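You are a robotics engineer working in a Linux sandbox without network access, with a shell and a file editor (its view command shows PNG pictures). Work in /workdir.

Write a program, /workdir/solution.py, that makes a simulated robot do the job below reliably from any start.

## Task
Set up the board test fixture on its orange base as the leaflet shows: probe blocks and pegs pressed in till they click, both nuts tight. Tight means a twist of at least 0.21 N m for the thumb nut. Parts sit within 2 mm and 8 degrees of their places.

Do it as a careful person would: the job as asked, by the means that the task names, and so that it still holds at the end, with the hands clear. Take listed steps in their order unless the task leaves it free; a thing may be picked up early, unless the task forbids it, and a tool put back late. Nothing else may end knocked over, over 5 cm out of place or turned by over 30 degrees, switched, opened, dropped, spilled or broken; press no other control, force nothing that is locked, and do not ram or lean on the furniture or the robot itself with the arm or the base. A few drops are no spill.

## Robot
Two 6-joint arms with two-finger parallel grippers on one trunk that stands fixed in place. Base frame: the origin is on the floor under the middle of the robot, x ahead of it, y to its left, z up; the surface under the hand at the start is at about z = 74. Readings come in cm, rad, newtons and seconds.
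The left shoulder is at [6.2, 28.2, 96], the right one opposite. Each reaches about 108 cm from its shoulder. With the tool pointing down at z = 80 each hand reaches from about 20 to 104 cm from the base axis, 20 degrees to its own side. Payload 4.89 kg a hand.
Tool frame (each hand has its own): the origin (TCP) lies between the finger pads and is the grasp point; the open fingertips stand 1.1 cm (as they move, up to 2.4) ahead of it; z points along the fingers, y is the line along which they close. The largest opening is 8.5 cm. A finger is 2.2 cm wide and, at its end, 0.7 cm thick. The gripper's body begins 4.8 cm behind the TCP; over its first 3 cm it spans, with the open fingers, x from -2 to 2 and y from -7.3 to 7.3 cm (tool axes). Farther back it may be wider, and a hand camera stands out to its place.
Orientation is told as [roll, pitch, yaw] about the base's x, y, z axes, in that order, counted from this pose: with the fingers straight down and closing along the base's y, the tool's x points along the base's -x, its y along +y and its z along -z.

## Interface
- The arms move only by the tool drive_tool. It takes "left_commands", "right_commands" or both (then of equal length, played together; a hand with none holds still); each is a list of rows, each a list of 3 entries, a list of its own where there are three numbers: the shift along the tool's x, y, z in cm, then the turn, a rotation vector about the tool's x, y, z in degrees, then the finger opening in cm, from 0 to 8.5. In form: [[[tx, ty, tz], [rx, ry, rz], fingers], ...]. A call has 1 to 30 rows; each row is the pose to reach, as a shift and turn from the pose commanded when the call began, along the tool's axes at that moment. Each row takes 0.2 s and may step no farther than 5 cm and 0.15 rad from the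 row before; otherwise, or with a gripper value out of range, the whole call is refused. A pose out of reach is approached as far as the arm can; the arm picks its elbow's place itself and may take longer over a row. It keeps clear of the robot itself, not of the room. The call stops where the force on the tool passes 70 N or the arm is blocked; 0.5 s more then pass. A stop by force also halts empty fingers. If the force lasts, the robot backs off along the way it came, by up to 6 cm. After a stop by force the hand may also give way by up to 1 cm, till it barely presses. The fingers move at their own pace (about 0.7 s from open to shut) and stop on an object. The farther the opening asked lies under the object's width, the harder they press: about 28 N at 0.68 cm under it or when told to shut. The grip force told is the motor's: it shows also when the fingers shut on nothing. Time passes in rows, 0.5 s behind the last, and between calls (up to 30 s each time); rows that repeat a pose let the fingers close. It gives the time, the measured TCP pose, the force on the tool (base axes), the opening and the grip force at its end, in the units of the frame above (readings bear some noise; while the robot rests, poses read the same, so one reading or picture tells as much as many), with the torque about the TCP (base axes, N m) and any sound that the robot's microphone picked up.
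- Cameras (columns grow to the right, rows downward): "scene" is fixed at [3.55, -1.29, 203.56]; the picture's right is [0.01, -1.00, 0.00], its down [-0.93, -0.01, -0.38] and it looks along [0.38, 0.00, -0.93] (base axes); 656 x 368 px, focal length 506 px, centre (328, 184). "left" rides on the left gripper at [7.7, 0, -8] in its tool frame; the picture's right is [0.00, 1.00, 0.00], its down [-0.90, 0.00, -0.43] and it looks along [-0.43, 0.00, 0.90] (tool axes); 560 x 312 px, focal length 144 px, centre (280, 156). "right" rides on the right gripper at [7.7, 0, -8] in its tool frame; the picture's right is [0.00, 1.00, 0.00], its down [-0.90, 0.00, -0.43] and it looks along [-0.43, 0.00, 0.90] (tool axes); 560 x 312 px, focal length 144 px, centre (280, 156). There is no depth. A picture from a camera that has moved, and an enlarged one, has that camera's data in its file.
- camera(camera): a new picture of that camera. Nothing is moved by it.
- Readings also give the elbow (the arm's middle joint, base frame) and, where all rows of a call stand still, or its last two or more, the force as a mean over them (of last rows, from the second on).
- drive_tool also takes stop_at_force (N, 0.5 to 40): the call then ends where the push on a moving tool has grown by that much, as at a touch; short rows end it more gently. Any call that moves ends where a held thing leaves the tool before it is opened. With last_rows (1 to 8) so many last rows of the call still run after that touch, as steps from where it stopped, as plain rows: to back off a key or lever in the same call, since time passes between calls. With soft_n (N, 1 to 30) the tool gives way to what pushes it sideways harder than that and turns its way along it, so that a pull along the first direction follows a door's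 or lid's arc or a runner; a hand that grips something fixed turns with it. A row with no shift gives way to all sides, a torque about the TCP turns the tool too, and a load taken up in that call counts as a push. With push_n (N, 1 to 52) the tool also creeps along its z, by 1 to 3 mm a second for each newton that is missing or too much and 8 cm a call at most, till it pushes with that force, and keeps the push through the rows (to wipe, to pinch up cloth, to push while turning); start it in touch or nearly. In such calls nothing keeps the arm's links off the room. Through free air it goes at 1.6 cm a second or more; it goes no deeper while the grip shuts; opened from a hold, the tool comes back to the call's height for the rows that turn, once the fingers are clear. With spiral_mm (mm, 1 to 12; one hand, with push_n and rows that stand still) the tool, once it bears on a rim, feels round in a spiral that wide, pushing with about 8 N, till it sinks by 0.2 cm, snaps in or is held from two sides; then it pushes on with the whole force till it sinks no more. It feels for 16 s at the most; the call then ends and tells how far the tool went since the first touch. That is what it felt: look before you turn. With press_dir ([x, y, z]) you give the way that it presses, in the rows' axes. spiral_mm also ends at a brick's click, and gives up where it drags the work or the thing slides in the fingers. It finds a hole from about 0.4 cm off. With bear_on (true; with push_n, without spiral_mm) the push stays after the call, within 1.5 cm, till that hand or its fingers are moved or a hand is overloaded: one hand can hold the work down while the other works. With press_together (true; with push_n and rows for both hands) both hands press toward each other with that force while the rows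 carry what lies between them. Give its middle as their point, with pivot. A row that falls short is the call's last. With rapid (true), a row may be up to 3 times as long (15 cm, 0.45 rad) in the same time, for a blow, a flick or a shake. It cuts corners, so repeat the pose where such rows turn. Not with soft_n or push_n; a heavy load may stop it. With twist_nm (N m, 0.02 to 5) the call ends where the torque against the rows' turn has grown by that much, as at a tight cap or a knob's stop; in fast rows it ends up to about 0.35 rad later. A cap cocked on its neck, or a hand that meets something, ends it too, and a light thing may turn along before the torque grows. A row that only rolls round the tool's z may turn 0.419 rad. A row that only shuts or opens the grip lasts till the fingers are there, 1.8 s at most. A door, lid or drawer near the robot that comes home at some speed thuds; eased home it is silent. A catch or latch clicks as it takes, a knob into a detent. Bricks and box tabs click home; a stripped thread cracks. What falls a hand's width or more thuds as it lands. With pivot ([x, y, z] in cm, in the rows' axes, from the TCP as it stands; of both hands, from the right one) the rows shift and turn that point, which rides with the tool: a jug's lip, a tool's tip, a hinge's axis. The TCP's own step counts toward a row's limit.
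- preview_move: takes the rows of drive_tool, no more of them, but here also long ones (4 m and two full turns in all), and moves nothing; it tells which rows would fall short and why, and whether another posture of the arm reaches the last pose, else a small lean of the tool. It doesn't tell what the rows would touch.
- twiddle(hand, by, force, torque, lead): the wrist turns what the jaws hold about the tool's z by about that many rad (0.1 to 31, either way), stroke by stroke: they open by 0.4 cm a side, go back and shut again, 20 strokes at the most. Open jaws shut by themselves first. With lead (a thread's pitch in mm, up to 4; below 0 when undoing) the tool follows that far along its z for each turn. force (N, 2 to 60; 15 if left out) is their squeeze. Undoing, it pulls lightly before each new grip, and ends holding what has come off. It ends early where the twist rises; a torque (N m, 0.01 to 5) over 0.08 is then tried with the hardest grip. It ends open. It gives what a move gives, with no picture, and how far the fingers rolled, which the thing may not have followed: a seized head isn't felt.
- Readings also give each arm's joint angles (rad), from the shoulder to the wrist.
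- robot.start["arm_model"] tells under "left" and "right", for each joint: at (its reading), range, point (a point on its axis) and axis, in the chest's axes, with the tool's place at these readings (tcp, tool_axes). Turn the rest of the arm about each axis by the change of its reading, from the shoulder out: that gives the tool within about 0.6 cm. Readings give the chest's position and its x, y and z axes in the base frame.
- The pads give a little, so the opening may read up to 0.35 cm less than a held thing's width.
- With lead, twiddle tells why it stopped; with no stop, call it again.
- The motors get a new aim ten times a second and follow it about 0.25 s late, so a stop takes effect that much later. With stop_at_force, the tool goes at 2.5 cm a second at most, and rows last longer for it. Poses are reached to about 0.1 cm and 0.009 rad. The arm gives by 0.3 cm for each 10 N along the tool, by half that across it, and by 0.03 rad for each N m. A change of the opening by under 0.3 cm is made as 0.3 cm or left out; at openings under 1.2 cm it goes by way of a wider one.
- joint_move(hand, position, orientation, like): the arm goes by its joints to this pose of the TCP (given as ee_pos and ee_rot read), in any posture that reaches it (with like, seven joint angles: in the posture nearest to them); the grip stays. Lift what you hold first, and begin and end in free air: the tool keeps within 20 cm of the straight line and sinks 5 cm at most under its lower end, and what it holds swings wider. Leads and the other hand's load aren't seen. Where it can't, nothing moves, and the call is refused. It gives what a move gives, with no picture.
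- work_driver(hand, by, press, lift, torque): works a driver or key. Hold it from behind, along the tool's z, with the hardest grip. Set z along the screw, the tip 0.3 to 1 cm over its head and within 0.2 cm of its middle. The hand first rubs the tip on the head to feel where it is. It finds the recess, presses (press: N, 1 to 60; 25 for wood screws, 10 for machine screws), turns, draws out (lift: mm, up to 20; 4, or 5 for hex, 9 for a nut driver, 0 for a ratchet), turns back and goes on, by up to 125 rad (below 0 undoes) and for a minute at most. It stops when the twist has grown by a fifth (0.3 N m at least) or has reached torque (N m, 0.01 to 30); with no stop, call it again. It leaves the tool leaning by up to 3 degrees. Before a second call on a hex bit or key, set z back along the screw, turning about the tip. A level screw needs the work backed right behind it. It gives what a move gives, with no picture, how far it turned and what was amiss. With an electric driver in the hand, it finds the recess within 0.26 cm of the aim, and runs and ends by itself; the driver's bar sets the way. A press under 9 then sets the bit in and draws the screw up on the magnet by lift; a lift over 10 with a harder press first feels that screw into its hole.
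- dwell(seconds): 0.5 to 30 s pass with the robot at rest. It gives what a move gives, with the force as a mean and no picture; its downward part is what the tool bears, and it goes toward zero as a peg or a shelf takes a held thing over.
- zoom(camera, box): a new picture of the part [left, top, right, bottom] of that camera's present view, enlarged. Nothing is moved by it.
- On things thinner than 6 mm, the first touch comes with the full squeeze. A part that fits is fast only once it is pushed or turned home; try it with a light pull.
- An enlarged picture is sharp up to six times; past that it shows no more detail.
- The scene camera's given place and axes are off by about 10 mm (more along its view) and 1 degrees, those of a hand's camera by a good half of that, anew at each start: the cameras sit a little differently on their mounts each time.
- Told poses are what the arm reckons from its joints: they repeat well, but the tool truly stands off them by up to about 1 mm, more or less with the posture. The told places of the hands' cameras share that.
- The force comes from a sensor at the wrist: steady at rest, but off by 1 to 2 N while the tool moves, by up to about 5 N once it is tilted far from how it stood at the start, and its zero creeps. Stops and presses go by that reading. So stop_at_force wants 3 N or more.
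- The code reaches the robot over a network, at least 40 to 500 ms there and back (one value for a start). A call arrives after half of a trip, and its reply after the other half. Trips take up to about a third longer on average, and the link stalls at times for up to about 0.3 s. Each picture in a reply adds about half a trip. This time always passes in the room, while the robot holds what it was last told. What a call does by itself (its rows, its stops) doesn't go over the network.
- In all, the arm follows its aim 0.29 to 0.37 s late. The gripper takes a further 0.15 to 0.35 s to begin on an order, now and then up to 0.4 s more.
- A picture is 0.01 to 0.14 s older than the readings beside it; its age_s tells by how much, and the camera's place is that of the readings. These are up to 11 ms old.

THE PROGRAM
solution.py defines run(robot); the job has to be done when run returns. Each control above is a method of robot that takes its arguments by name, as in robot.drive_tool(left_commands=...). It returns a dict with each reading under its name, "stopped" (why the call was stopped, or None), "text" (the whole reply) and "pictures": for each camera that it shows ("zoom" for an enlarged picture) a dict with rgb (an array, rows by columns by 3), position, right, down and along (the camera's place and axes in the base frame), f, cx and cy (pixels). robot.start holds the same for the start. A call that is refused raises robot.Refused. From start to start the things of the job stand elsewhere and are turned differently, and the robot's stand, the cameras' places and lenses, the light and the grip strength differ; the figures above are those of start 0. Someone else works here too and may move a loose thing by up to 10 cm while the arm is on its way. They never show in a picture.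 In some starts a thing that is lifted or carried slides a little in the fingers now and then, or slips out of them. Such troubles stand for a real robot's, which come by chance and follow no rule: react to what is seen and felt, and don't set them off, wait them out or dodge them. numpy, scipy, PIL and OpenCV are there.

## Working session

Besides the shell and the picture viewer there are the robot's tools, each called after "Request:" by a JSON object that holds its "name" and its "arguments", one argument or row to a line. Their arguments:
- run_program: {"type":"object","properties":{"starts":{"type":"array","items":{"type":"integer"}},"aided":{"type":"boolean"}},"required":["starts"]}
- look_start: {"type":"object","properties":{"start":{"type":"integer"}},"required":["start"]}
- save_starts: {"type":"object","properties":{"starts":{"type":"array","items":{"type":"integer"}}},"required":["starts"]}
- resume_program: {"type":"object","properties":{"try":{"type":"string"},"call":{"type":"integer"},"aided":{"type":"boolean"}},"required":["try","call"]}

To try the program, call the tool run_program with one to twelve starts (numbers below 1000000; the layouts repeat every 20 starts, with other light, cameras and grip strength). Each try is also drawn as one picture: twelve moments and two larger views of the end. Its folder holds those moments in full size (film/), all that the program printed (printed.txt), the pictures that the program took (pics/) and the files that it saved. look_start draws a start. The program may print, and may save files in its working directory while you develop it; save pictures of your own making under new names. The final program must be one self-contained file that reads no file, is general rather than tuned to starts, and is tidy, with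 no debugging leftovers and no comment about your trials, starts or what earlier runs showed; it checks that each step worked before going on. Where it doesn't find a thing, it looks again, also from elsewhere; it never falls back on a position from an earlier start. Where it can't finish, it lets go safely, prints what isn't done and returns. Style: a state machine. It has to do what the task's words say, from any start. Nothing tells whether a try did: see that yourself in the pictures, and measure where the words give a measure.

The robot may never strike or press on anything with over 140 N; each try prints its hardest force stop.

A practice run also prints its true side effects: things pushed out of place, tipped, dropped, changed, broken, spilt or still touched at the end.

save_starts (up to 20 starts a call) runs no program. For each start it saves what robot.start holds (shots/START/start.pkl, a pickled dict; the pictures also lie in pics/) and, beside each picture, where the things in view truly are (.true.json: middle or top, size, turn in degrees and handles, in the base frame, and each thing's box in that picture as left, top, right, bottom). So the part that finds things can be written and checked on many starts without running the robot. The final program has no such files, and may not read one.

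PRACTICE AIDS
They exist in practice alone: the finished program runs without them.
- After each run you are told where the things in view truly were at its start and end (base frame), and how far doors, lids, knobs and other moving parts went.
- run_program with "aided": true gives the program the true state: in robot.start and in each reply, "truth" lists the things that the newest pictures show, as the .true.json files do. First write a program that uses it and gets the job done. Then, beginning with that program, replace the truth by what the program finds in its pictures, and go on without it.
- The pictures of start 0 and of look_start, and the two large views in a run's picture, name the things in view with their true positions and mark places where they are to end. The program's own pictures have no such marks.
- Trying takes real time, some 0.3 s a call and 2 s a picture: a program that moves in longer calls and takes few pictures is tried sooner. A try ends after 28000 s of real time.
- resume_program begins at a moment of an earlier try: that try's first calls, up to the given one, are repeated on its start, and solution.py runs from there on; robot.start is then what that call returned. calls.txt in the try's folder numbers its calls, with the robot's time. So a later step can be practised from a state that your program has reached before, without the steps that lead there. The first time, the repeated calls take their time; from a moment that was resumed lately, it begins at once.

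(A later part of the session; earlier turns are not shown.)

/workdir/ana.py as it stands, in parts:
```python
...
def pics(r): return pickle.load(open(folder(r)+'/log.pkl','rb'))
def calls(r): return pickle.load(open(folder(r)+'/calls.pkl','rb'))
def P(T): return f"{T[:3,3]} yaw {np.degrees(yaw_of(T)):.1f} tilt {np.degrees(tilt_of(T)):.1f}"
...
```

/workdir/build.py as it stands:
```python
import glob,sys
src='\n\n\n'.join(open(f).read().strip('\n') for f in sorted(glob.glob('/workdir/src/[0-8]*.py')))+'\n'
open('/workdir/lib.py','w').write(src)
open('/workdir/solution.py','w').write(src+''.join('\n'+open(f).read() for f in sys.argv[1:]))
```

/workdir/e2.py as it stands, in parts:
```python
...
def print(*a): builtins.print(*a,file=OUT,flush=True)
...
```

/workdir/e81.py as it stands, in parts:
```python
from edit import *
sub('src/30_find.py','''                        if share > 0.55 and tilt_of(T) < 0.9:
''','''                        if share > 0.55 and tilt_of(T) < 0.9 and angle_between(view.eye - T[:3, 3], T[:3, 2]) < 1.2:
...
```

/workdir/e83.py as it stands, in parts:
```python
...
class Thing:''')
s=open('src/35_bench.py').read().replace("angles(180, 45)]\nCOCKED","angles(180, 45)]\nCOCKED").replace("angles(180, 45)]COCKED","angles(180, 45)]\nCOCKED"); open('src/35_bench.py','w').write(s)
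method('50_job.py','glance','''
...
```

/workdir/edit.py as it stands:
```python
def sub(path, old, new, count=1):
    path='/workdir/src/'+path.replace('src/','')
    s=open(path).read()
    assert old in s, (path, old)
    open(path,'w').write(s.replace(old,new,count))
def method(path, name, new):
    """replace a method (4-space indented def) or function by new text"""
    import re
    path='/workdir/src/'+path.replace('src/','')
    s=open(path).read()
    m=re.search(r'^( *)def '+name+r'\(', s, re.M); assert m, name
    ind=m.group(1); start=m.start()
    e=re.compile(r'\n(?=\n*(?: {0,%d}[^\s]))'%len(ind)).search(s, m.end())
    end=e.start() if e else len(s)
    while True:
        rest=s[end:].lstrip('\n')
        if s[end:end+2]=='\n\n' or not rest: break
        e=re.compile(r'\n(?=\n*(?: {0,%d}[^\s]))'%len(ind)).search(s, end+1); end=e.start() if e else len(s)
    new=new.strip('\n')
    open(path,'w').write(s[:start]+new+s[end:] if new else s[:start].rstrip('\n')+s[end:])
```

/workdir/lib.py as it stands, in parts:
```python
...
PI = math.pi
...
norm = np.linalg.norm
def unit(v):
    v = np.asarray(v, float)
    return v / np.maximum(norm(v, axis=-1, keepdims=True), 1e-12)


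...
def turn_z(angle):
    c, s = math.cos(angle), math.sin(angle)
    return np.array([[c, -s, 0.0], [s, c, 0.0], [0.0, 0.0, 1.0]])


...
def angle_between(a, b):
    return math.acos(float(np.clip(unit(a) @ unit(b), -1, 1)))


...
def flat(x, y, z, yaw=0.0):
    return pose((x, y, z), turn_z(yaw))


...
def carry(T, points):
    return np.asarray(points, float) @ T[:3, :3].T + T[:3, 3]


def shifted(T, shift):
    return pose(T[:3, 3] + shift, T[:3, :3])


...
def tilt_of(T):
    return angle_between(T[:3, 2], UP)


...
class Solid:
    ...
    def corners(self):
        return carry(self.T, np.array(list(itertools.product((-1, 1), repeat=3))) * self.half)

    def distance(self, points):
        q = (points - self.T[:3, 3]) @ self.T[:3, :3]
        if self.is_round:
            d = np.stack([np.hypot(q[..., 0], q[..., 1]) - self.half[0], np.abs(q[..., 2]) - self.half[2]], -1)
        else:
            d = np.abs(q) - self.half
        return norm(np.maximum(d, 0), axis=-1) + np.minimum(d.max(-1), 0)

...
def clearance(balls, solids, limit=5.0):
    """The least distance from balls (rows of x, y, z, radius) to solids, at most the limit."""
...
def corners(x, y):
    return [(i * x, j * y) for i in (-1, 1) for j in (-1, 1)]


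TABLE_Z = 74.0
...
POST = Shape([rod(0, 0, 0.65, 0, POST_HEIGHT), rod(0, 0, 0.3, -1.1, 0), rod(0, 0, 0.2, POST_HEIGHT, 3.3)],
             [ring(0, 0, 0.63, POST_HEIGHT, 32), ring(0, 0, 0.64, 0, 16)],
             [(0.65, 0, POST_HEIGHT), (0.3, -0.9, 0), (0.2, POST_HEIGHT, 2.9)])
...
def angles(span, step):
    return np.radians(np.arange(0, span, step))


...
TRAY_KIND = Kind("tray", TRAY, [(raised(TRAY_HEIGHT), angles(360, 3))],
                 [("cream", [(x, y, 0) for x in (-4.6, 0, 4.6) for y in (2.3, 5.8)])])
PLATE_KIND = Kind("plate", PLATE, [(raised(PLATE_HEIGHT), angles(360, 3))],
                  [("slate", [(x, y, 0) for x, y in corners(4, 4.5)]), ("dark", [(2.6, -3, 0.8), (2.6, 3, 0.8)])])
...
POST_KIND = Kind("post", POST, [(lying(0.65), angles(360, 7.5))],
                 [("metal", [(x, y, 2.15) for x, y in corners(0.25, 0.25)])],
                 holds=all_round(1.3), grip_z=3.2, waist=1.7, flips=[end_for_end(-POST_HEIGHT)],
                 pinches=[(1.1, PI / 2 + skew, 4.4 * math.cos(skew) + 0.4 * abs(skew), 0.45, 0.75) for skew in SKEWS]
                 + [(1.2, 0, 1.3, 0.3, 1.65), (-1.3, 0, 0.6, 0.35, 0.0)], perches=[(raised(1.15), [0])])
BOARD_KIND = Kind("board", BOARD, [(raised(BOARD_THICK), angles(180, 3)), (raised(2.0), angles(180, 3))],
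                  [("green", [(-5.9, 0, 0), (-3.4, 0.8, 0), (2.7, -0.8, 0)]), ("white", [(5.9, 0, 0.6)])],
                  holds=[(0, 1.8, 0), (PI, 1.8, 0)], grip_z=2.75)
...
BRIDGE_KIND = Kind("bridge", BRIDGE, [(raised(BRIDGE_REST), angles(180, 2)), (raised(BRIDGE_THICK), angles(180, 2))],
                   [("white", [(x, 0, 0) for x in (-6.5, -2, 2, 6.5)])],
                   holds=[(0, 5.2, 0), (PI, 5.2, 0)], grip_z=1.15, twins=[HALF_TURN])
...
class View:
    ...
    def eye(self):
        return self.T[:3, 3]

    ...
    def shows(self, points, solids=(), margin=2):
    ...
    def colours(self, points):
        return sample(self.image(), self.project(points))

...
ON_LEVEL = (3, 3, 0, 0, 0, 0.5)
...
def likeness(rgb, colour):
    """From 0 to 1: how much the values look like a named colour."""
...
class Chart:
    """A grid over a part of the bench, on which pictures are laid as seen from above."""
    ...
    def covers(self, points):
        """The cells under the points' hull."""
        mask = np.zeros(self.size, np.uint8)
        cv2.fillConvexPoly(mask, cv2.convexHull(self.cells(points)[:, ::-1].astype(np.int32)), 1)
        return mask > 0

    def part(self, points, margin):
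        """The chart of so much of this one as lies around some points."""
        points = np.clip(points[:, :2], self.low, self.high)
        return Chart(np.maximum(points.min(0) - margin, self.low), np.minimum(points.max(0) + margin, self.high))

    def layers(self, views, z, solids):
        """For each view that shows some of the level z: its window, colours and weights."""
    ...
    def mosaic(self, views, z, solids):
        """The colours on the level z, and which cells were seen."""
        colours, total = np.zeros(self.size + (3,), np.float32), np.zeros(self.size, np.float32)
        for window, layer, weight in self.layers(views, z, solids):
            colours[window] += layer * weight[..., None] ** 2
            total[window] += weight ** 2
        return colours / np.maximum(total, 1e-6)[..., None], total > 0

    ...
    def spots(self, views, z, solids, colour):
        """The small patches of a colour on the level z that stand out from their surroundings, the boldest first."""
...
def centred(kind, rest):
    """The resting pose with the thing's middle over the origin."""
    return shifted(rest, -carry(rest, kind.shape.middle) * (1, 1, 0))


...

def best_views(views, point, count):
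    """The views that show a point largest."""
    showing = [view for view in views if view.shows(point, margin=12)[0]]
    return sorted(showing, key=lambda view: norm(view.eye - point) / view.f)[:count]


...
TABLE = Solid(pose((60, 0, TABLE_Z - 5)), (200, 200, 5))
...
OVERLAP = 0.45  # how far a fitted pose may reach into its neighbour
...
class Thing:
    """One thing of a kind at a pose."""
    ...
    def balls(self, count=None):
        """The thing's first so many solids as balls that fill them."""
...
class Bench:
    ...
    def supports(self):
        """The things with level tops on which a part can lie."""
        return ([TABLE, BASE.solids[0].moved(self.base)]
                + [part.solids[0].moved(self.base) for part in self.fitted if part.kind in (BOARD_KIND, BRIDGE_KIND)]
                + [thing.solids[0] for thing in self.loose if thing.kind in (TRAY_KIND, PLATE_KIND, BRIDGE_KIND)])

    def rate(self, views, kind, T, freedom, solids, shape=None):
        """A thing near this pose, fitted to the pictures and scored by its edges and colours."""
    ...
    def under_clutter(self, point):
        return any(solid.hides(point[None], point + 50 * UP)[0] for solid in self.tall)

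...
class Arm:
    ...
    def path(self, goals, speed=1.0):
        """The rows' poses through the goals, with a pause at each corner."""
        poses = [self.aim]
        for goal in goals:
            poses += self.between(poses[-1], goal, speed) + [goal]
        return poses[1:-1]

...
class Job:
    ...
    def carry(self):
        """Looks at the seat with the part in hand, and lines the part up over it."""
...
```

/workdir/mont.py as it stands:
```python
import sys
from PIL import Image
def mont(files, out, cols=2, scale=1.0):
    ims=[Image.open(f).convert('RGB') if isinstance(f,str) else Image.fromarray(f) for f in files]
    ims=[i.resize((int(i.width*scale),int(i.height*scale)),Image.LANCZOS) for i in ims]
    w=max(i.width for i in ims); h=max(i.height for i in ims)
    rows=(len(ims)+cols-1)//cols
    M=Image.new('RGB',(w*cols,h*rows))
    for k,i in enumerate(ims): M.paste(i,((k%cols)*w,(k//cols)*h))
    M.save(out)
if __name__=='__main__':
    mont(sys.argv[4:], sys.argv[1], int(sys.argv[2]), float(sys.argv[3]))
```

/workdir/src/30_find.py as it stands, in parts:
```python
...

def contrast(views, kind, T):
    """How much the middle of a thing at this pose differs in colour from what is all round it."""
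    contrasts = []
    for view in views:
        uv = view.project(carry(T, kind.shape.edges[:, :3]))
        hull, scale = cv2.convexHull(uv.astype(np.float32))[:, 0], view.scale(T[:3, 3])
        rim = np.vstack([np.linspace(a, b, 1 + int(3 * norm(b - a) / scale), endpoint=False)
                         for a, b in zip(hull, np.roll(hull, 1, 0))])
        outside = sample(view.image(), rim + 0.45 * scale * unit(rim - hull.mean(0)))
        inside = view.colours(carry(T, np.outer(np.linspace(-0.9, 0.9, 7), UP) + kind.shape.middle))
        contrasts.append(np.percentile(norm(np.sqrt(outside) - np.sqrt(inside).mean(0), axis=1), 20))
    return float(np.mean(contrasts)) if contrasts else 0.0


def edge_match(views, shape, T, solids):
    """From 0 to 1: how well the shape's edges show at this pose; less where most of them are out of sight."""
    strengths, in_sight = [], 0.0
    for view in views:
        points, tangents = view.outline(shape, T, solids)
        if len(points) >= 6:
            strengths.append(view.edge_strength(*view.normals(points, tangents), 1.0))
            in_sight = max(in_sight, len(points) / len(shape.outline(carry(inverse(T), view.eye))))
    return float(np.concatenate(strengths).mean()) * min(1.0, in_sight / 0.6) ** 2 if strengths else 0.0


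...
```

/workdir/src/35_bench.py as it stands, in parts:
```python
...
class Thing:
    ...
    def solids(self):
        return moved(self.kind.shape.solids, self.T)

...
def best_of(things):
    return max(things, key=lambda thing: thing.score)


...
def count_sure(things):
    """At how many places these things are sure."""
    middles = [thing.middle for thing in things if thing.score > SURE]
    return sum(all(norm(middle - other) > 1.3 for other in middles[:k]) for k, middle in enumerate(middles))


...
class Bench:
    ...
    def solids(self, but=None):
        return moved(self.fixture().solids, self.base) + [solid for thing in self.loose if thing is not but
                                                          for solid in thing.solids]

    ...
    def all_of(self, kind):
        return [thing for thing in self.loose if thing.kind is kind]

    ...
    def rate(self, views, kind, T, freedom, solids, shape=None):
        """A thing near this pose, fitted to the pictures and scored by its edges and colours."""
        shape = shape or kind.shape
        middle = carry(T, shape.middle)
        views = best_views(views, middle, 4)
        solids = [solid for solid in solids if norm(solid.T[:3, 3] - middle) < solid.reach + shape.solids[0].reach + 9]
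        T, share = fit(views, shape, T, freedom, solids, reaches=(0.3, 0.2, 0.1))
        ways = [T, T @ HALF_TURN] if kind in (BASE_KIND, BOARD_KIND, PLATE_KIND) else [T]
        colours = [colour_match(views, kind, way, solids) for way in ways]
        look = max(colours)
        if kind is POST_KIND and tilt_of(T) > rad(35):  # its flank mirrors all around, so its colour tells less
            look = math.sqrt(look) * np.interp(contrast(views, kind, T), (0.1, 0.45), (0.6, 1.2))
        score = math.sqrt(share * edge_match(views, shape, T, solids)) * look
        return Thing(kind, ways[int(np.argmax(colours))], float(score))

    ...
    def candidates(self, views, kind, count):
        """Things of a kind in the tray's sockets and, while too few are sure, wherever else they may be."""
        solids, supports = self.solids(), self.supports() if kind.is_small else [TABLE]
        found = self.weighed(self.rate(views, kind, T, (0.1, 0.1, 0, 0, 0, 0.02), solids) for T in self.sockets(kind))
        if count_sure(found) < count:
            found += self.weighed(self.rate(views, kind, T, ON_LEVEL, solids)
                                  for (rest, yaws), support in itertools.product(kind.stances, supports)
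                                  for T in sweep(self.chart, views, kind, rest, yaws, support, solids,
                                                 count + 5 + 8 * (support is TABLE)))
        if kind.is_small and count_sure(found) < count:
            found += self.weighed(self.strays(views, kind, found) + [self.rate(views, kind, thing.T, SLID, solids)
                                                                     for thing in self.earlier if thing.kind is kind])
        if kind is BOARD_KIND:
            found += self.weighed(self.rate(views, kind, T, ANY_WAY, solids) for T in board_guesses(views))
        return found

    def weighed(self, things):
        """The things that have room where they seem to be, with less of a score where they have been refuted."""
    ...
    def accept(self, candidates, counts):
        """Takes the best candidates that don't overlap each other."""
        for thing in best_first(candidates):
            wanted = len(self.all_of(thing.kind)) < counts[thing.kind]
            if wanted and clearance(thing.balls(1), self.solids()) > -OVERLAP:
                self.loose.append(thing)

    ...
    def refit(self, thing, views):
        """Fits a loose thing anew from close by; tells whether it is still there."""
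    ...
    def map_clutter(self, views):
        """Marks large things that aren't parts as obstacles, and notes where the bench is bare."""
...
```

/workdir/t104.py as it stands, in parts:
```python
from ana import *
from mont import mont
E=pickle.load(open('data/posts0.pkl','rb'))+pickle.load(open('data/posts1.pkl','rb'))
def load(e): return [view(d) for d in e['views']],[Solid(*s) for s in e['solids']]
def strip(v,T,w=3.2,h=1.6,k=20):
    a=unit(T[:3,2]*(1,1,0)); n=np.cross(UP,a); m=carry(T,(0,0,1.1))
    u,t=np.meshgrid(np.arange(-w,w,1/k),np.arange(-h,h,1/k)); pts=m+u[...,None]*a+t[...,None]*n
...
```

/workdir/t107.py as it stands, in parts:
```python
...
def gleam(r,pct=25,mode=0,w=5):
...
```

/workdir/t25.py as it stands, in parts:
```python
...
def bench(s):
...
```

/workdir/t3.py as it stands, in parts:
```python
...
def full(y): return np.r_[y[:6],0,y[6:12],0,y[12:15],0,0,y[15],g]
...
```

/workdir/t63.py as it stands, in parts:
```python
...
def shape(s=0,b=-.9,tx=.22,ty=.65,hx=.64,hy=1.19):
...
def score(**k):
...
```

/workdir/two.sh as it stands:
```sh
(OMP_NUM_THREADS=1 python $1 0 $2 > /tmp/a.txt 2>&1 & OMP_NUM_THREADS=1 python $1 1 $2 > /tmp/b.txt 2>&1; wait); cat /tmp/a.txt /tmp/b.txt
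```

```bash
cd /workdir; cp -r src src_bak11; cat > e90.py <<'EOF'
from edit import *
import re
s=open('src/30_find.py').read()
a=s.index('def contrast('); b=s.index('def edge_match(')
s=s[:a]+'''def gleam(views, kind, T, solids):
    """How bright a streak runs along a round metal part at this pose, and not on past its ends."""
    along, across = np.meshgrid(np.arange(-3.2, 3.3, 0.2), np.arange(-1.2, 1.3, 0.1), indexing="ij")
    middle, gleams = carry(T, kind.shape.middle), []
    for view in views:
        if view.shows(middle, solids)[0]:
            side = unit(np.cross(T[:3, 2], view.eye - middle))
            grey = np.sqrt(view.colours(middle + along[..., None] * T[:3, 2] + across[..., None] * side).min(2))
            ridges = np.array([grey[:, k] - np.maximum(grey[:, max(0, k - 7):k].min(1), grey[:, k + 1:k + 8].min(1))
                               for k in range(6, 19)])
            beyond = np.maximum(ridges[:, :4].mean(1), ridges[:, -4:].mean(1)).clip(0)
            gleams.append((np.percentile(ridges[:, np.abs(along[:, 0]) < 0.9], 25, axis=1) - beyond).max())
    return float(np.mean(gleams)) if gleams else 0.0


'''+s[b:]
open('src/30_find.py','w').write(s)
sub('src/35_bench.py','np.interp(contrast(views, kind, T), (0.1, 0.45), (0.6, 1.2))','np.interp(gleam(views, kind, T, solids), (0, 0.25), (0.35, 1.4))')
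EOF
python e90.py; python build.py >/dev/null; cat > t111.py <<'EOF'
# recall of lying posts by the whole candidate search
from t104 import *
import time
for e in E[int(sys.argv[1])::2]:
    V,so=load(e); b=bench(e['views'][0]); counts=4-sum(t.kind is POST_KIND for t in b.fitted)
    b.loose=[t for t in b.loose if t.kind in (TRAY_KIND,PLATE_KIND,BRIDGE_KIND,BOARD_KIND)]; b.map_clutter(V); t0=time.time()
    c=b.candidates(V,POST_KIND,counts); b.accept(c,{POST_KIND:counts})
    tr=[(carry(T,POST.middle),T) for l,T,s,k in e['items'] if l==2]
    out=[]
    for m,T in tr:
        near=[t for t in b.all_of(POST_KIND) if norm(t.middle-m)<1.2]
        out.append(f"{m.round(0)} "+(f"{near[0].score:.2f} e{norm(near[0].middle-m):.1f} a{np.degrees(angle_between(near[0].T[:3,2],T[:3,2])):.0f}" if near else 'MISSED'))
    false=[f"{t.score:.2f}{t.middle.round(0)}" for t in b.all_of(POST_KIND) if tilt_of(t.T)>.3 and not any(norm(t.middle-m)<1.2 for m,_ in tr)]
    print(e['run'],e['n'],'%.0fs'%(time.time()-t0),*out,'false' if false else '',*false,flush=True)
EOF
time bash two.sh t111.py
```

```text
23_41 267 5s [65.  6. 78.] 0.69 e0.1 a1 
23_41 412 19s [58.  8. 75.] MISSED [70. 17. 75.] 0.83 e0.1 a0 
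23_45 491 19s [76.  2. 75.] 0.67 e0.2 a179 
23_45 646 18s [60.  1. 78.] 0.83 e0.1 a0 [76.  2. 75.] 0.69 e0.1 a1 
23_49 294 23s [59.  5. 78.] 0.69 e0.1 a0 
30_121 318 5s [65.  7. 78.] 0.76 e0.2 a176 
30_123 409 21s [59.  8. 75.] 0.52 e0.1 a2 
30_123 493 17s [72. 12. 75.] MISSED 
30_129 263 23s [53. 15. 75.] 0.57 e0.3 a5 
30_135 169 6s [72.  6. 78.] 0.68 e0.1 a0 
30_138 289 22s [60.  2. 75.] 0.67 e0.1 a7 
23_44 304 6s [72.  4. 78.] 0.85 e0.1 a0 
23_44 433 28s [72.  3. 78.] 0.61 e0.4 a175 [76. 13. 79.] 0.68 e0.1 a0 
23_46 487 22s [75. -0. 78.] 0.66 e0.1 a1 [ 59. -15.  75.] 0.78 e0.1 a0 
23_54 390 6s [59.  2. 78.] 0.65 e0.3 a0 
30_128 381 6s [77.  8. 78.] 0.90 e0.1 a2 
30_130 247 6s [59.  7. 78.] 0.64 e0.2 a9 
30_130 367 23s [48.  8. 75.] MISSED 
23_41 330 20s [58.  8. 75.] MISSED [60.  4. 75.] 0.65 e0.2 a178 
23_41 436 20s [58.  8. 75.] MISSED [70. 17. 75.] 0.80 e0.1 a1 
23_45 570 20s [60.  1. 78.] 0.62 e0.1 a6 [76.  2. 75.] 0.72 e0.2 a177 
23_49 217 6s [59.  5. 78.] 0.71 e0.1 a177 
30_121 258 6s [65.  6. 78.] 0.76 e0.1 a4 
30_123 318 19s [59.  8. 75.] MISSED 
30_123 469 24s [72. 12. 75.] MISSED 
30_125 232 24s [57. 10. 75.] 0.56 e0.1 a174 
30_129 324 23s [53. 15. 75.] MISSED 
30_135 194 6s [72.  6. 78.] 0.80 e0.1 a1 
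30_138 361 23s [60.  2. 75.] 0.64 e0.1 a1 
23_44 365 27s [72.  3. 78.] 0.60 e0.4 a4 [76. 13. 79.] 0.45 e0.7 a11 
23_46 427 6s [75.  0. 78.] 0.69 e0.1 a1 
23_46 512 21s [75.  0. 78.] 0.69 e0.1 a0 [ 60. -15.  75.] 0.70 e0.1 a0 
23_54 468 5s [58.  2. 78.] 0.65 e0.3 a177 
30_128 425 27s [77.  8. 78.] 0.64 e0.3 a179 
30_130 342 23s [48.  8. 75.] 0.59 e0.3 a178 
real	5m16.656s
user	10m1.294s
sys	0m0.965s
```

```bash
cd /workdir; cat > t112.py <<'EOF'
from t104 import *
ims=[]
for e in E:
    if (e['run'],e['n']) not in [('23_41',412),('30_123',493),('30_130',367),('23_41',330),('23_41',436),('30_123',318),('30_123',469),('30_129',324),('30_129',263)]: continue
    V,so=load(e); b=bench(e['views'][0]); b.loose=[t for t in b.loose if t.kind in (TRAY_KIND,PLATE_KIND,BRIDGE_KIND,BOARD_KIND)]; b.map_clutter(V)
    m=[carry(T,POST.middle) for l,T,s,k in e['items'] if l==2][0]
    sp=b.chart.part(TABLE.corners(),2).spots(V,TABLE_Z+.9,so,'metal')
    ok=[s for s in sp if all(x.distance(s)>0 for x in so) and not b.under_clutter(s)]
    print(e['run'],e['n'],m.round(1),len(sp),len(ok),[k for k,s in enumerate(ok) if norm((s-m)[:2])<2],[k for k,s in enumerate(sp) if norm((s-m)[:2])<2])
    ch=Chart(m-5,m+5); odd,total=np.zeros(ch.size),np.zeros(ch.size); rid=np.zeros(ch.size)
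    for window,colours,weight in ch.layers(V,TABLE_Z+.9,so):
        image=(150*np.sqrt(colours)).clip(0,255).astype(np.uint8); more=(image-cv2.medianBlur(image,35).astype(float))/30
        odd[window]+=weight*likeness(colours,'metal')*np.maximum(more.mean(2),3*more.std(2)).clip(0,1); total[window]+=weight
        rid[window]+=weight*cv2.morphologyEx(np.sqrt(colours.min(2)),cv2.MORPH_TOPHAT,np.ones((9,9)))
    col,_=ch.mosaic(V,TABLE_Z+.9,so); g=lambda a:np.dstack([(a.clip(0,1)*255).astype(np.uint8)]*3)
    ims.append(cv2.resize(np.hstack([(col*130).clip(0,255).astype(np.uint8),g(odd/np.maximum(total,1e-6)),g(3*rid/np.maximum(total,1e-6))]),None,fx=2.4,fy=2.4))
mont(ims,'v/a.png',3,1)
EOF
python t112.py
```

```text
23_41 330 [57.7  7.8 74.7] 19 8 [] []
23_41 412 [57.7  7.8 74.7] 20 15 [] []
23_41 436 [57.7  7.8 74.7] 24 8 [] []
30_123 318 [59.   8.  74.7] 21 8 [3] [8]
30_123 469 [72.4 12.3 74.7] 21 13 [10] [14]
30_123 493 [72.4 12.4 74.7] 16 4 [] []
30_129 263 [52.5 14.8 74.7] 20 15 [1] [2]
30_129 324 [52.5 14.8 74.7] 22 9 [] []
30_130 367 [47.7  8.2 74.7] 24 13 [4] [8]
```

View /workdir/v/a.png

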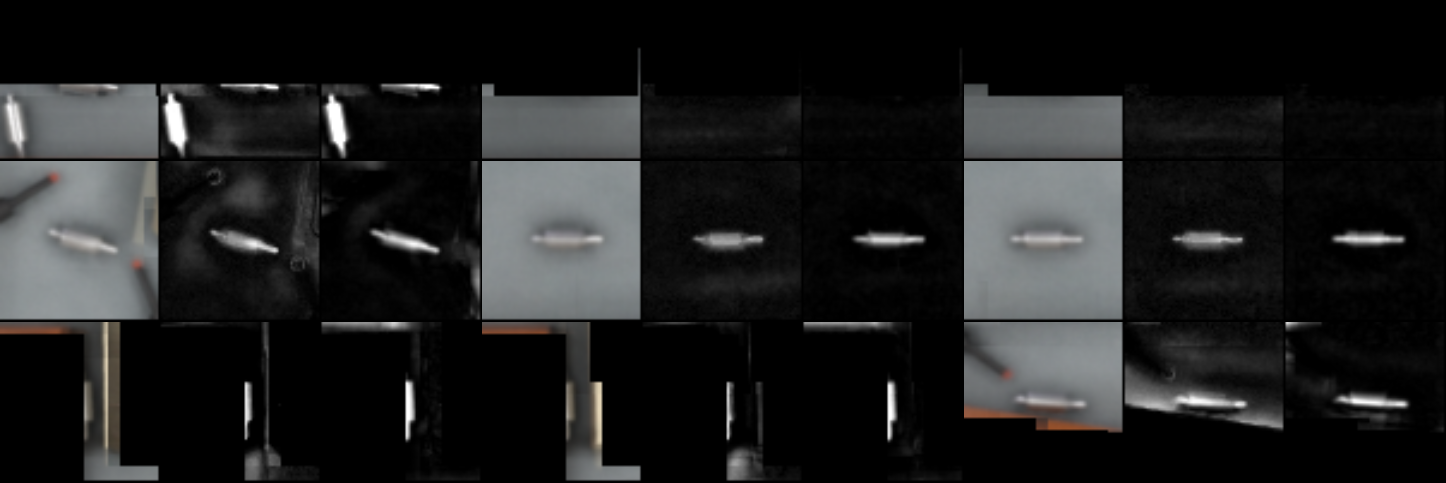

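```bash
cd /workdir; sed -n 105,200p src/10_parts.py
```

```text
    return np.radians(np.arange(0, span, step))


class Kind:
    """A sort of thing: its shape, the ways it rests, its colours, and where the fingers take it.

    rests: a pose over the ground with the yaws worth trying, the usual one first.
    marks: a colour with points inside the thing that show it.
    holds: turns about its z, each with the width between the fingers and the half depth across them.
    grip_z: the TCP's height for a grip from above; waist: the height gripped when it lies.
    twins: poses in which it looks and works the same; flips: poses in which it only looks much the same.
    perches: further rests, too shaky to lay it in, that it may land in.
    pinches: further grips for tight places when it lies: the height, the turn from across it, the width,
    the depth past its axis, and how far the pads may stand off to either side.
    """

    def __init__(self, name, shape, rests, marks, holds=(), grip_z=0.0, waist=None, twins=(), flips=(),
                 pinches=(), perches=()):
        self.name, self.shape, self.holds, self.pinches = name, shape, holds, pinches
        self.rests, self.stances = rests, [*rests, *perches]
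        self.marks = [(colour, np.array(points, float)) for colour, points in marks]
        self.grip_z, self.waist, self.twins, self.flips = grip_z, waist, [np.eye(4), *twins], flips
        self.is_round, self.is_small = shape.solids[0].is_round, shape.solids[0].reach < 4

    def rests_as(self, T):
        """Whether a thing at this pose stands upright or lies as it does on a level top."""
        return any(abs(tilt_of(T) - tilt) < 0.003 for tilt in [0.0] + [tilt_of(rest) for rest, _ in self.rests])


def all_round(width):
    return [(yaw, width, width / 2) for yaw in angles(360, 15)]


def end_for_end(length):
    return pose((0, 0, -length), turn((PI, 0, 0)))


HALF_TURN = pose(R=turn_z(PI))
SKEWS = (0, -0.25, 0.25)
BASE_KIND = Kind("base", BASE, [(raised(BASE_HEIGHT), angles(360, 3))],
                 [("orange", [(x, y, 0) for x in (-4, 0, 4, 8.6) for y in (-4.8, 4.8)]),
                  ("dark", [(-9.6, -4.8, 1), (-7.6, -4.8, 1)])])
TRAY_KIND = Kind("tray", TRAY, [(raised(TRAY_HEIGHT), angles(360, 3))],
                 [("cream", [(x, y, 0) for x in (-4.6, 0, 4.6) for y in (2.3, 5.8)])])
PLATE_KIND = Kind("plate", PLATE, [(raised(PLATE_HEIGHT), angles(360, 3))],
                  [("slate", [(x, y, 0) for x, y in corners(4, 4.5)]), ("dark", [(2.6, -3, 0.8), (2.6, 3, 0.8)])])
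BLOCK_KINDS = {colour: Kind(colour + " block", BLOCK,
                            [(raised(0.85), angles(180, 10)), (lying(0.65), angles(360, 10)),
                             (lying(1.2) @ pose(R=turn_z(PI / 2)), angles(360, 10))],
                            [(colour, [(0, y, z) for y in (-0.6, 0.6) for z in (0.5, 1.3)] + [(0, 0, -0.5)])],
                            holds=[(k * PI / 2, *((1.3, 1.2) if k % 2 else (2.4, 0.65))) for k in range(4)],
                            grip_z=2.75, waist=1.25, twins=[HALF_TURN], flips=[end_for_end(-1.95)],
                            pinches=[(0.78, PI / 2, 3.3, 0.5, 0.75)])
               for colour in SLOTS}
POST_KIND = Kind("post", POST, [(lying(0.65), angles(360, 7.5))],
                 [("metal", [(x, y, 2.15) for x, y in corners(0.25, 0.25)])],
                 holds=all_round(1.3), grip_z=3.2, waist=1.7, flips=[end_for_end(-POST_HEIGHT)],
                 pinches=[(1.1, PI / 2 + skew, 4.4 * math.cos(skew) + 0.4 * abs(skew), 0.45, 0.75) for skew in SKEWS]
                 + [(1.2, 0, 1.3, 0.3, 1.65), (-1.3, 0, 0.6, 0.35, 0.0)], perches=[(raised(1.15), [0])])
BOARD_KIND = Kind("board", BOARD, [(raised(BOARD_THICK), angles(180, 3)), (raised(2.0), angles(180, 3))],
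                  [("green", [(-5.9, 0, 0), (-3.4, 0.8, 0), (2.7, -0.8, 0)]), ("white", [(5.9, 0, 0.6)])],
                  holds=[(0, 1.8, 0), (PI, 1.8, 0)], grip_z=2.75)
SLEEVE_KIND = Kind("sleeve", SLEEVE, [(raised(SLEEVE_LENGTH), [0]), (lying(0.9), angles(180, 7.5))],
                   [("ivory", [(x, y, z) for x, y in corners(0.35, 0.35) for z in (-2, -3.5)])],
                   holds=all_round(1.8), grip_z=-0.3, waist=-1.1, twins=[end_for_end(SLEEVE_LENGTH)],
                   pinches=[(-2.6, PI / 2, 5.2, 0.75, 0.75), (-2.6, 0, 1.8, 0.45, 2.8)])
BRIDGE_KIND = Kind("bridge", BRIDGE, [(raised(BRIDGE_REST), angles(180, 2)), (raised(BRIDGE_THICK), angles(180, 2))],
                   [("white", [(x, 0, 0) for x in (-6.5, -2, 2, 6.5)])],
                   holds=[(0, 5.2, 0), (PI, 5.2, 0)], grip_z=1.15, twins=[HALF_TURN])
NUT_KIND = Kind("nut", NUT, [(raised(NUT_THICK), [0]), (lying(1.4), angles(360, 10)), (end_for_end(0), [0])],
                [("yellow", [(x, y, -0.5) for x, y in corners(0.65, 0.65)])],
                holds=[(yaw, 2.8, 0.8) for yaw in angles(360, 15)], grip_z=1.2, waist=-0.2,
                flips=[end_for_end(NUT_THICK)])
PEG_KIND = Kind("peg", PEG, [(lying(0.866, 83), angles(360, 7.5))],
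                [("dark", [(0, 0, -0.4), (0, 0, -1.0)]), ("dark", [(0, 0, -2.2), (0, 0, -3.4)]),
                 ("reddish", [(0, 0, -4.8)])],
                holds=all_round(1.4), grip_z=1.25, waist=-0.7,
                pinches=[(-2.5, PI / 2 + skew, 5.05, 0.42, 0.75) for skew in SKEWS] + [(-3.1, 0, 0.56, 0.35, 0.75)],
                perches=[(raised(5.0), [0])])
SEATED_PEG_KIND = Kind("peg", PEG_HEAD, [], [("dark", [(x, y, -0.6) for x, y in corners(0.33, 0.33)])])


def fingertip(width):
    """How far the fingertips stand ahead of the TCP at this opening."""
    return math.sqrt(32.66 - (width / 2 - 0.55) ** 2) - 3.29


def hand_solids(width):
    """The fingers and palm in the tool frame, for telling what they hide."""
    tip, y = fingertip(width), width / 2
    solids = [box(0, 0, 2.2, 7.4, -12, -4.7)]
    for side in (-1, 1):
        solids += [box(0, side * (y + 0.35), 1.2, 0.42, tip - 3.8, tip + 0.08),
                   box(0, side * (y + 1.0), 1.2, 0.45, tip - 3.8, tip - 0.55),
                   box(0, side * (y + 2.0), 2.0, 2.1, -5.0, tip - 3.5)]
    return solids
```

```bash
cd /workdir; cat > e91.py <<'EOF'
from edit import *
sub('src/30_find.py','''def best_views(''','''def streaks(chart, views, kind, support, count):
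    """The poses on a support, either way round, in which a round metal part would lie along a short bright streak."""
    chart, ground, rest = chart.part(support.corners(), 1), support.corners()[:, 2].max(), kind.rests[0][0]
    bright, total = np.zeros(chart.size), np.full(chart.size, 1e-6)
    for window, colours, weight in chart.layers(views, ground + 1.0, ()):
        bright[window] += weight * cv2.morphologyEx(np.sqrt(colours.min(2)), cv2.MORPH_TOPHAT, np.ones((9, 9)))
        total[window] += weight
    yaws, cells, scores = angles(180, 10), np.mgrid[-24:25, -24:25].T.swapaxes(0, 1) * chart.pitch, []
    for yaw in yaws:
        along, across = np.abs(np.moveaxis(cells @ turn_z(yaw)[:2, :2], 2, 0))
        line, sides = np.exp(-(across / 0.2) ** 2), np.exp(-((across - 0.75) / 0.2) ** 2)
        pattern = (line - 0.7 * sides) * (along < 1.9) - line * ((along > 2.6) & (along < 3.6))
        scores.append(cv2.filter2D((bright / total).clip(0, 0.25), -1, pattern / pattern.clip(0).sum()))
    best = np.max(scores, 0) * chart.covers(support.corners())
    peaks = np.argwhere((best == cv2.dilate(best, np.ones((11, 11)))) & (best > 0.05))
    return [flat(*chart.xy[i, j], ground, yaws[np.argmax([score[i, j] for score in scores])] + way)
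            @ centred(kind, rest) for i, j in peaks[np.argsort(-best[tuple(peaks.T)])][:count] for way in (0, PI)]


def best_views(''')
EOF
python e91.py; python build.py >/dev/null; python -c "
from lib import *
print(POST_KIND.rests[0][0].round(2))"; cat > t113.py <<'EOF'
from t104 import *
import time
for e in E[int(sys.argv[1])::2]:
    V,so=load(e); b=bench(e['views'][0]); b.loose=[t for t in b.loose if t.kind in (TRAY_KIND,PLATE_KIND,BRIDGE_KIND,BOARD_KIND)]; t0=time.time()
    S=[streaks(b.chart,V,POST_KIND,s,40)[::2] for s in b.supports()]; t1=time.time()-t0
    out=[]
    for l,T,s,k in e['items']:
        if l!=2: continue
        m=carry(T,POST.middle)
        hit=[(si,k,X) for si,Q in enumerate(S) for k,X in enumerate(Q) if norm(carry(X,POST.middle)-m)<1.0]
        out.append(f"{m.round(0)} "+(' '.join(f"s{si} #{k}/{len(S[si])} free#{sum(clearance(Thing(POST_KIND,Y).balls(1),so)>-OVERLAP for Y in S[si][:k])} e{norm(carry(X,POST.middle)-m):.1f} a{np.degrees(angle_between(X[:3,2],T[:3,2])):.0f} {b.rate(V,POST_KIND,X,ON_LEVEL,so).score:.2f}" for si,k,X in hit) or 'MISSED'))
    print(e['run'],e['n'],'%.1fs'%t1,*out,flush=True)
EOF
time bash two.sh t113.py
```

```text
[[ 0.    0.   -1.    0.  ]
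 [ 0.    1.    0.    0.  ]
 [ 1.    0.    0.    0.65]
 [ 0.    0.    0.    1.  ]]
23_41 267 0.8s [65.  6. 78.] s1 #0/2 free#0 e0.1 a4 0.68
23_41 412 0.8s [58.  8. 75.] s0 #12/40 free#12 e0.4 a6 0.48 [70. 17. 75.] s0 #0/40 free#0 e0.1 a180 0.57
23_45 491 0.7s [76.  2. 75.] s0 #0/40 free#0 e0.4 a4 0.47
23_45 646 0.8s [60.  1. 78.] s1 #0/2 free#0 e0.2 a4 0.82 [76.  2. 75.] s0 #1/40 free#1 e0.4 a3 0.52
23_49 294 0.7s [59.  5. 78.] s1 #0/5 free#0 e0.3 a2 0.59
30_121 318 0.7s [65.  7. 78.] s1 #0/5 free#0 e0.1 a0 0.74
30_123 409 0.8s [59.  8. 75.] s0 #0/40 free#0 e0.4 a3 0.42
30_123 493 0.7s [72. 12. 75.] s0 #0/40 free#0 e0.3 a0 0.41
30_129 263 0.8s [53. 15. 75.] s0 #0/40 free#0 e0.4 a3 0.51
30_135 169 0.8s [72.  6. 78.] s1 #0/3 free#0 e0.3 a180 0.63
30_138 289 0.7s [60.  2. 75.] s0 #0/40 free#0 e0.3 a180 0.64
23_44 304 0.8s [72.  4. 78.] s1 #0/2 free#0 e0.4 a2 0.54
23_44 433 0.7s [72.  3. 78.] s1 #0/5 free#0 e0.6 a2 0.52 [76. 13. 79.] s2 #0/1 free#0 e0.1 a0 0.69
23_46 487 0.7s [75. -0. 78.] s1 #0/4 free#0 e0.5 a178 0.56 [ 59. -15.  75.] s0 #0/40 free#0 e0.2 a177 0.51
23_54 390 0.8s [59.  2. 78.] s1 #0/2 free#0 e0.2 a2 0.72
30_128 381 0.8s [77.  8. 78.] s1 #0/3 free#0 e0.3 a6 0.54
30_130 247 0.8s [59.  7. 78.] s1 #0/2 free#0 e0.1 a2 0.75
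30_130 367 0.8s [48.  8. 75.] s0 #0/38 free#0 e0.3 a177 0.55
23_41 330 0.8s [58.  8. 75.] s0 #34/40 free#31 e0.5 a7 0.44 [60.  4. 75.] s0 #0/40 free#0 e0.1 a2 0.64
23_41 436 0.7s [58.  8. 75.] s0 #4/40 free#4 e0.2 a6 0.65 [70. 17. 75.] s0 #0/40 free#0 e0.3 a180 0.56
23_45 570 0.8s [60.  1. 78.] s1 #0/2 free#0 e0.3 a6 0.65 [76.  2. 75.] s0 #0/39 free#0 e0.2 a3 0.68
23_49 217 0.8s [59.  5. 78.] s1 #0/3 free#0 e0.5 a178 0.55
30_121 258 0.8s [65.  6. 78.] s1 #0/3 free#0 e0.2 a178 0.75
30_123 318 0.7s [59.  8. 75.] s0 #0/40 free#0 e0.1 a5 0.47
30_123 469 0.8s [72. 12. 75.] s0 #0/40 free#0 e0.5 a177 0.49
30_125 232 0.8s [57. 10. 75.] s0 #0/39 free#0 e0.1 a179 0.53
30_129 324 0.7s [53. 15. 75.] s0 #0/40 free#0 e0.5 a3 0.41
30_135 194 0.8s [72.  6. 78.] s1 #0/3 free#0 e0.1 a178 0.43
30_138 361 0.8s [60.  2. 75.] s0 #0/40 free#0 e0.2 a173 0.63
23_44 365 0.9s [72.  3. 78.] s1 #0/3 free#0 e0.5 a4 0.57 [76. 13. 79.] s2 #0/1 free#0 e0.2 a2 0.71
23_46 427 0.8s [75.  0. 78.] s1 #0/3 free#0 e0.4 a1 0.55
23_46 512 0.8s [75.  0. 78.] s1 #0/2 free#0 e0.3 a0 0.70 [ 60. -15.  75.] s0 #0/40 free#0 e0.2 a176 0.46
23_54 468 0.7s [58.  2. 78.] s1 #0/6 free#0 e0.2 a3 0.64
30_128 425 0.8s [77.  8. 78.] s1 #0/5 free#0 e0.5 a3 0.46
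30_130 342 0.8s [48.  8. 75.] s0 #0/40 free#0 e0.5 a9 0.49
real	0m17.231s
user	0m32.981s
sys	0m0.964s
```

```bash
cd /workdir; cat > e92.py <<'EOF'
from edit import *
sub('src/35_bench.py','''        if kind.is_small and count_sure(found) < count:
''','''        if kind is POST_KIND and count_sure(found) < count:
            found += self.weighed(self.rate(views, kind, T, ON_LEVEL, solids)
                                  for support in supports for T in streaks(self.chart, views, kind, support, 8))
        if kind.is_small and count_sure(found) < count:
''')
sub('src/30_find.py','''    yaws, cells, scores = angles(180, 10), np.mgrid[-24:25, -24:25].T.swapaxes(0, 1) * chart.pitch, []
''','''    yaws, cells, scores = angles(180, 10), np.dstack(np.mgrid[-24:25, -24:25]) * chart.pitch, []
''')
EOF
python e92.py; python build.py >/dev/null; python lint.py | tail -20; cat > t114.py <<'EOF'
# refit of lying posts from close views, starting from a rough survey pose
from t104 import *
import os,re
rng=np.random.default_rng(0)
runs=[f"{int(d[5:8])}_{d.split('start')[1]}" for d in sorted(glob.glob('runs/0[23][0-9]_*')) if os.path.exists(d+'/log.txt') and int(d[5:8]) in (23,28,29,30,24) and re.search(r'== survey \[post',open(d+'/log.txt').read())]
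for run in runs[int(sys.argv[1])::2]:
    C=calls(run); L=pics(run); groups=[]
    for d in L:
        if d['name']=='locate' and d['step']=='post':
            if groups and d['n']-groups[-1][-1]['n']<8: groups[-1].append(d)
            else: groups.append([d])
    for g in groups:
        tr=[t for c in C if g[0]['n']-1<=c['n']<=g[-1]['n'] for t in c.get('truth',[]) if t['name']=='support post' and t['tilt']>30]
        V=[view(d) for d in g][:3]; b=bench(g[0])
        q=[t for t in tr if V[0].shows(np.array(t['centre']),margin=30)[0]]
        if not q: continue
        q=q[0]; c=np.array(q['centre'])
        b.loose=[t for t in b.loose if not (t.kind is POST_KIND and norm(t.middle-c)<2)]; so=b.solids()
        best=best_of(b.rate(V,POST_KIND,flat(*c[:2],c[2]-.65,y)@centred(POST_KIND,POST_KIND.rests[0][0]),ON_LEVEL,so) for y in angles(360,20))
        print(run,g[0]['n'],q['centre'],{k:v for k,v in q.items() if k in ('turn','tilt','yaw')},'ideal %.2f'%best.score,P(best.T))
        for flip in (0,1):
            T=shifted(best.T@(POST_KIND.flips[0] if flip else np.eye(4)),np.r_[rng.normal(0,.25,2),0]); th=Thing(POST_KIND,T); b.loose.append(th); out=[]
            for k in range(1,len(V)+1):
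                r=b.refit(th,V[:k]); out.append(f"{r} {th.score:.2f} e{norm((th.middle-c)[:2]):.2f} z{th.middle[2]-c[2]:.2f} a{np.degrees(angle_between(th.T[:3,2],best.T[:3,2])):.0f} |")
            b.loose.remove(th); print('    ',*out,flush=True)
EOF
time bash two.sh t114.py
```

```text
unused top ['run']
unused method Job calibrate
unused method Job survey
unused method Job choose
unused method Job examine
unused method Job locate
unused method Job pick
unused method Job carry
unused method Job seat
unused method Job tighten
unused method Job press
unused method Job check
unused method Job recover
unused method Job set_down
unused method Job finish
unread attrs set()
shadow streaks ['line']
undefined []
long []
23_41 353 [60.5, 3.6, 74.7] {'yaw': 100.0, 'tilt': 90} ideal 0.96 [61.47  3.79 74.7 ] yaw 9.7 tilt 90.0
     True 0.90 e0.13 z0.00 a0 | True 0.93 e0.13 z0.00 a0 | True 0.97 e0.11 z0.00 a0 |
     True 0.90 e0.13 z0.00 a0 | True 0.92 e0.13 z0.00 a0 | True 0.97 e0.11 z0.00 a0 |
23_41 372 [49.5, 27.7, 74.6] {'yaw': -180.0, 'tilt': 90} ideal 0.48 [49.62 28.75 74.6 ] yaw 85.6 tilt 90.0
     True 0.96 e0.09 z0.00 a5 | True 0.87 e0.08 z0.11 a5 | True 0.86 e0.09 z0.11 a5 |
     True 0.95 e0.09 z0.00 a5 | True 0.87 e0.08 z0.11 a5 | True 0.86 e0.09 z0.11 a5 |
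30_121 346 [65.4, 6.4, 77.9] {'yaw': 55.0, 'tilt': 90} ideal 0.90 [66.3   5.79 77.9 ] yaw -35.2 tilt 90.0
     True 0.85 e0.01 z0.00 a0 | True 0.90 e0.03 z0.00 a0 |
     True 0.85 e0.21 z0.00 a180 | True 0.90 e0.03 z0.00 a0 |
30_123 412 [59.0, 8.1, 74.7] {'yaw': -16.0, 'tilt': 90} ideal 0.72 [59.26  9.03 74.7 ] yaw 74.0 tilt 90.0
     True 0.82 e0.13 z0.00 a0 | True 0.81 e0.13 z0.00 a0 | True 0.71 e0.14 z0.00 a0 |
     True 0.82 e0.13 z0.00 a0 | True 0.80 e0.13 z0.00 a0 | True 0.71 e0.14 z0.00 a0 |
30_123 431 [72.3, 13.1, 74.6] {'yaw': 0.0, 'tilt': 90} ideal 0.44 [72.46 14.2  74.6 ] yaw 84.1 tilt 90.0
     True 0.89 e0.08 z0.00 a6 | True 0.70 e0.08 z0.00 a6 |
     True 0.90 e0.08 z0.00 a6 | True 0.70 e0.08 z0.00 a6 |
30_123 521 [72.3, 12.5, 74.7] {'yaw': -1.0, 'tilt': 90} ideal 0.45 [72.44 11.22 74.7 ] yaw -82.6 tilt 90.0
     True 0.39 e0.04 z0.00 a177 | True 0.77 e0.08 z0.00 a172 |
     True 0.66 e0.25 z0.00 a8 | True 0.77 e0.08 z0.00 a172 |
30_125 235 [57.4, 10.4, 74.7] {'yaw': -1.0, 'tilt': 90} ideal 0.84 [57.47 11.37 74.7 ] yaw 88.4 tilt 90.0
     True 0.87 e0.08 z0.00 a0 | True 0.83 e0.14 z0.00 a0 |
     True 0.87 e0.08 z0.00 a0 | True 0.83 e0.14 z0.00 a0 |
30_125 253 [69.0, -11.7, 74.7] {'yaw': -1.0, 'tilt': 90} ideal 0.60 [ 69.01 -10.57  74.7 ] yaw 86.7 tilt 90.0
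     True 0.89 e0.07 z0.00 a3 | True 0.81 e0.08 z0.00 a3 |
     True 0.89 e0.07 z0.00 a3 | True 0.81 e0.08 z0.00 a3 |
23_44 502 [76.1, 13.3, 78.6] {'yaw': 141.0, 'tilt': 90} ideal 0.74 [76.72 14.13 78.6 ] yaw 50.8 tilt 90.0
     True 0.99 e0.03 z0.00 a0 | True 1.01 e0.02 z0.10 a1 | True 0.95 e0.02 z0.13 a1 |
     True 0.99 e0.03 z0.00 a0 | True 1.00 e0.01 z0.11 a1 | True 0.95 e0.02 z0.13 a1 |
30_130 250 [59.2, 7.1, 77.9] {'yaw': -160.0, 'tilt': 90} ideal 0.98 [58.94  8.02 77.9 ] yaw 110.4 tilt 90.0
     True 0.98 e0.17 z0.00 a0 | True 0.98 e0.17 z0.00 a0 |
     True 0.98 e0.17 z0.00 a0 | True 0.98 e0.16 z0.00 a0 |
real	0m14.573s
user	0m18.802s
sys	0m0.699s
```

```bash
cd /workdir; cat > e93.py <<'EOF'
from edit import *
sub('src/30_find.py','''        line, sides = np.exp(-(across / 0.2) ** 2), np.exp(-((across - 0.75) / 0.2) ** 2)
        pattern = (line - 0.7 * sides) * (along < 1.9) - line * ((along > 2.6) & (along < 3.6))
''','''        core, sides = np.exp(-(across / 0.2) ** 2), np.exp(-((across - 0.75) / 0.2) ** 2)
        pattern = (core - 0.7 * sides) * (along < 1.9) - core * ((along > 2.6) & (along < 3.6))
''')
EOF
python e93.py; python build.py >/dev/null; python lint.py | grep -v "unused method"; bash two.sh t113.py | head -5; cp hook_stress.py hook.py; python build.py dev.py
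```

```text
unused top ['run']
unread attrs set()
undefined []
long []
23_41 267 0.9s [65.  6. 78.] s1 #0/2 free#0 e0.1 a4 0.68
23_41 412 0.9s [58.  8. 75.] s0 #12/40 free#12 e0.4 a6 0.48 [70. 17. 75.] s0 #0/40 free#0 e0.1 a180 0.57
23_45 491 0.7s [76.  2. 75.] s0 #0/40 free#0 e0.4 a4 0.47
23_45 646 0.9s [60.  1. 78.] s1 #0/2 free#0 e0.2 a4 0.82 [76.  2. 75.] s0 #1/40 free#1 e0.4 a3 0.52
23_49 294 0.7s [59.  5. 78.] s1 #0/5 free#0 e0.3 a2 0.59
```

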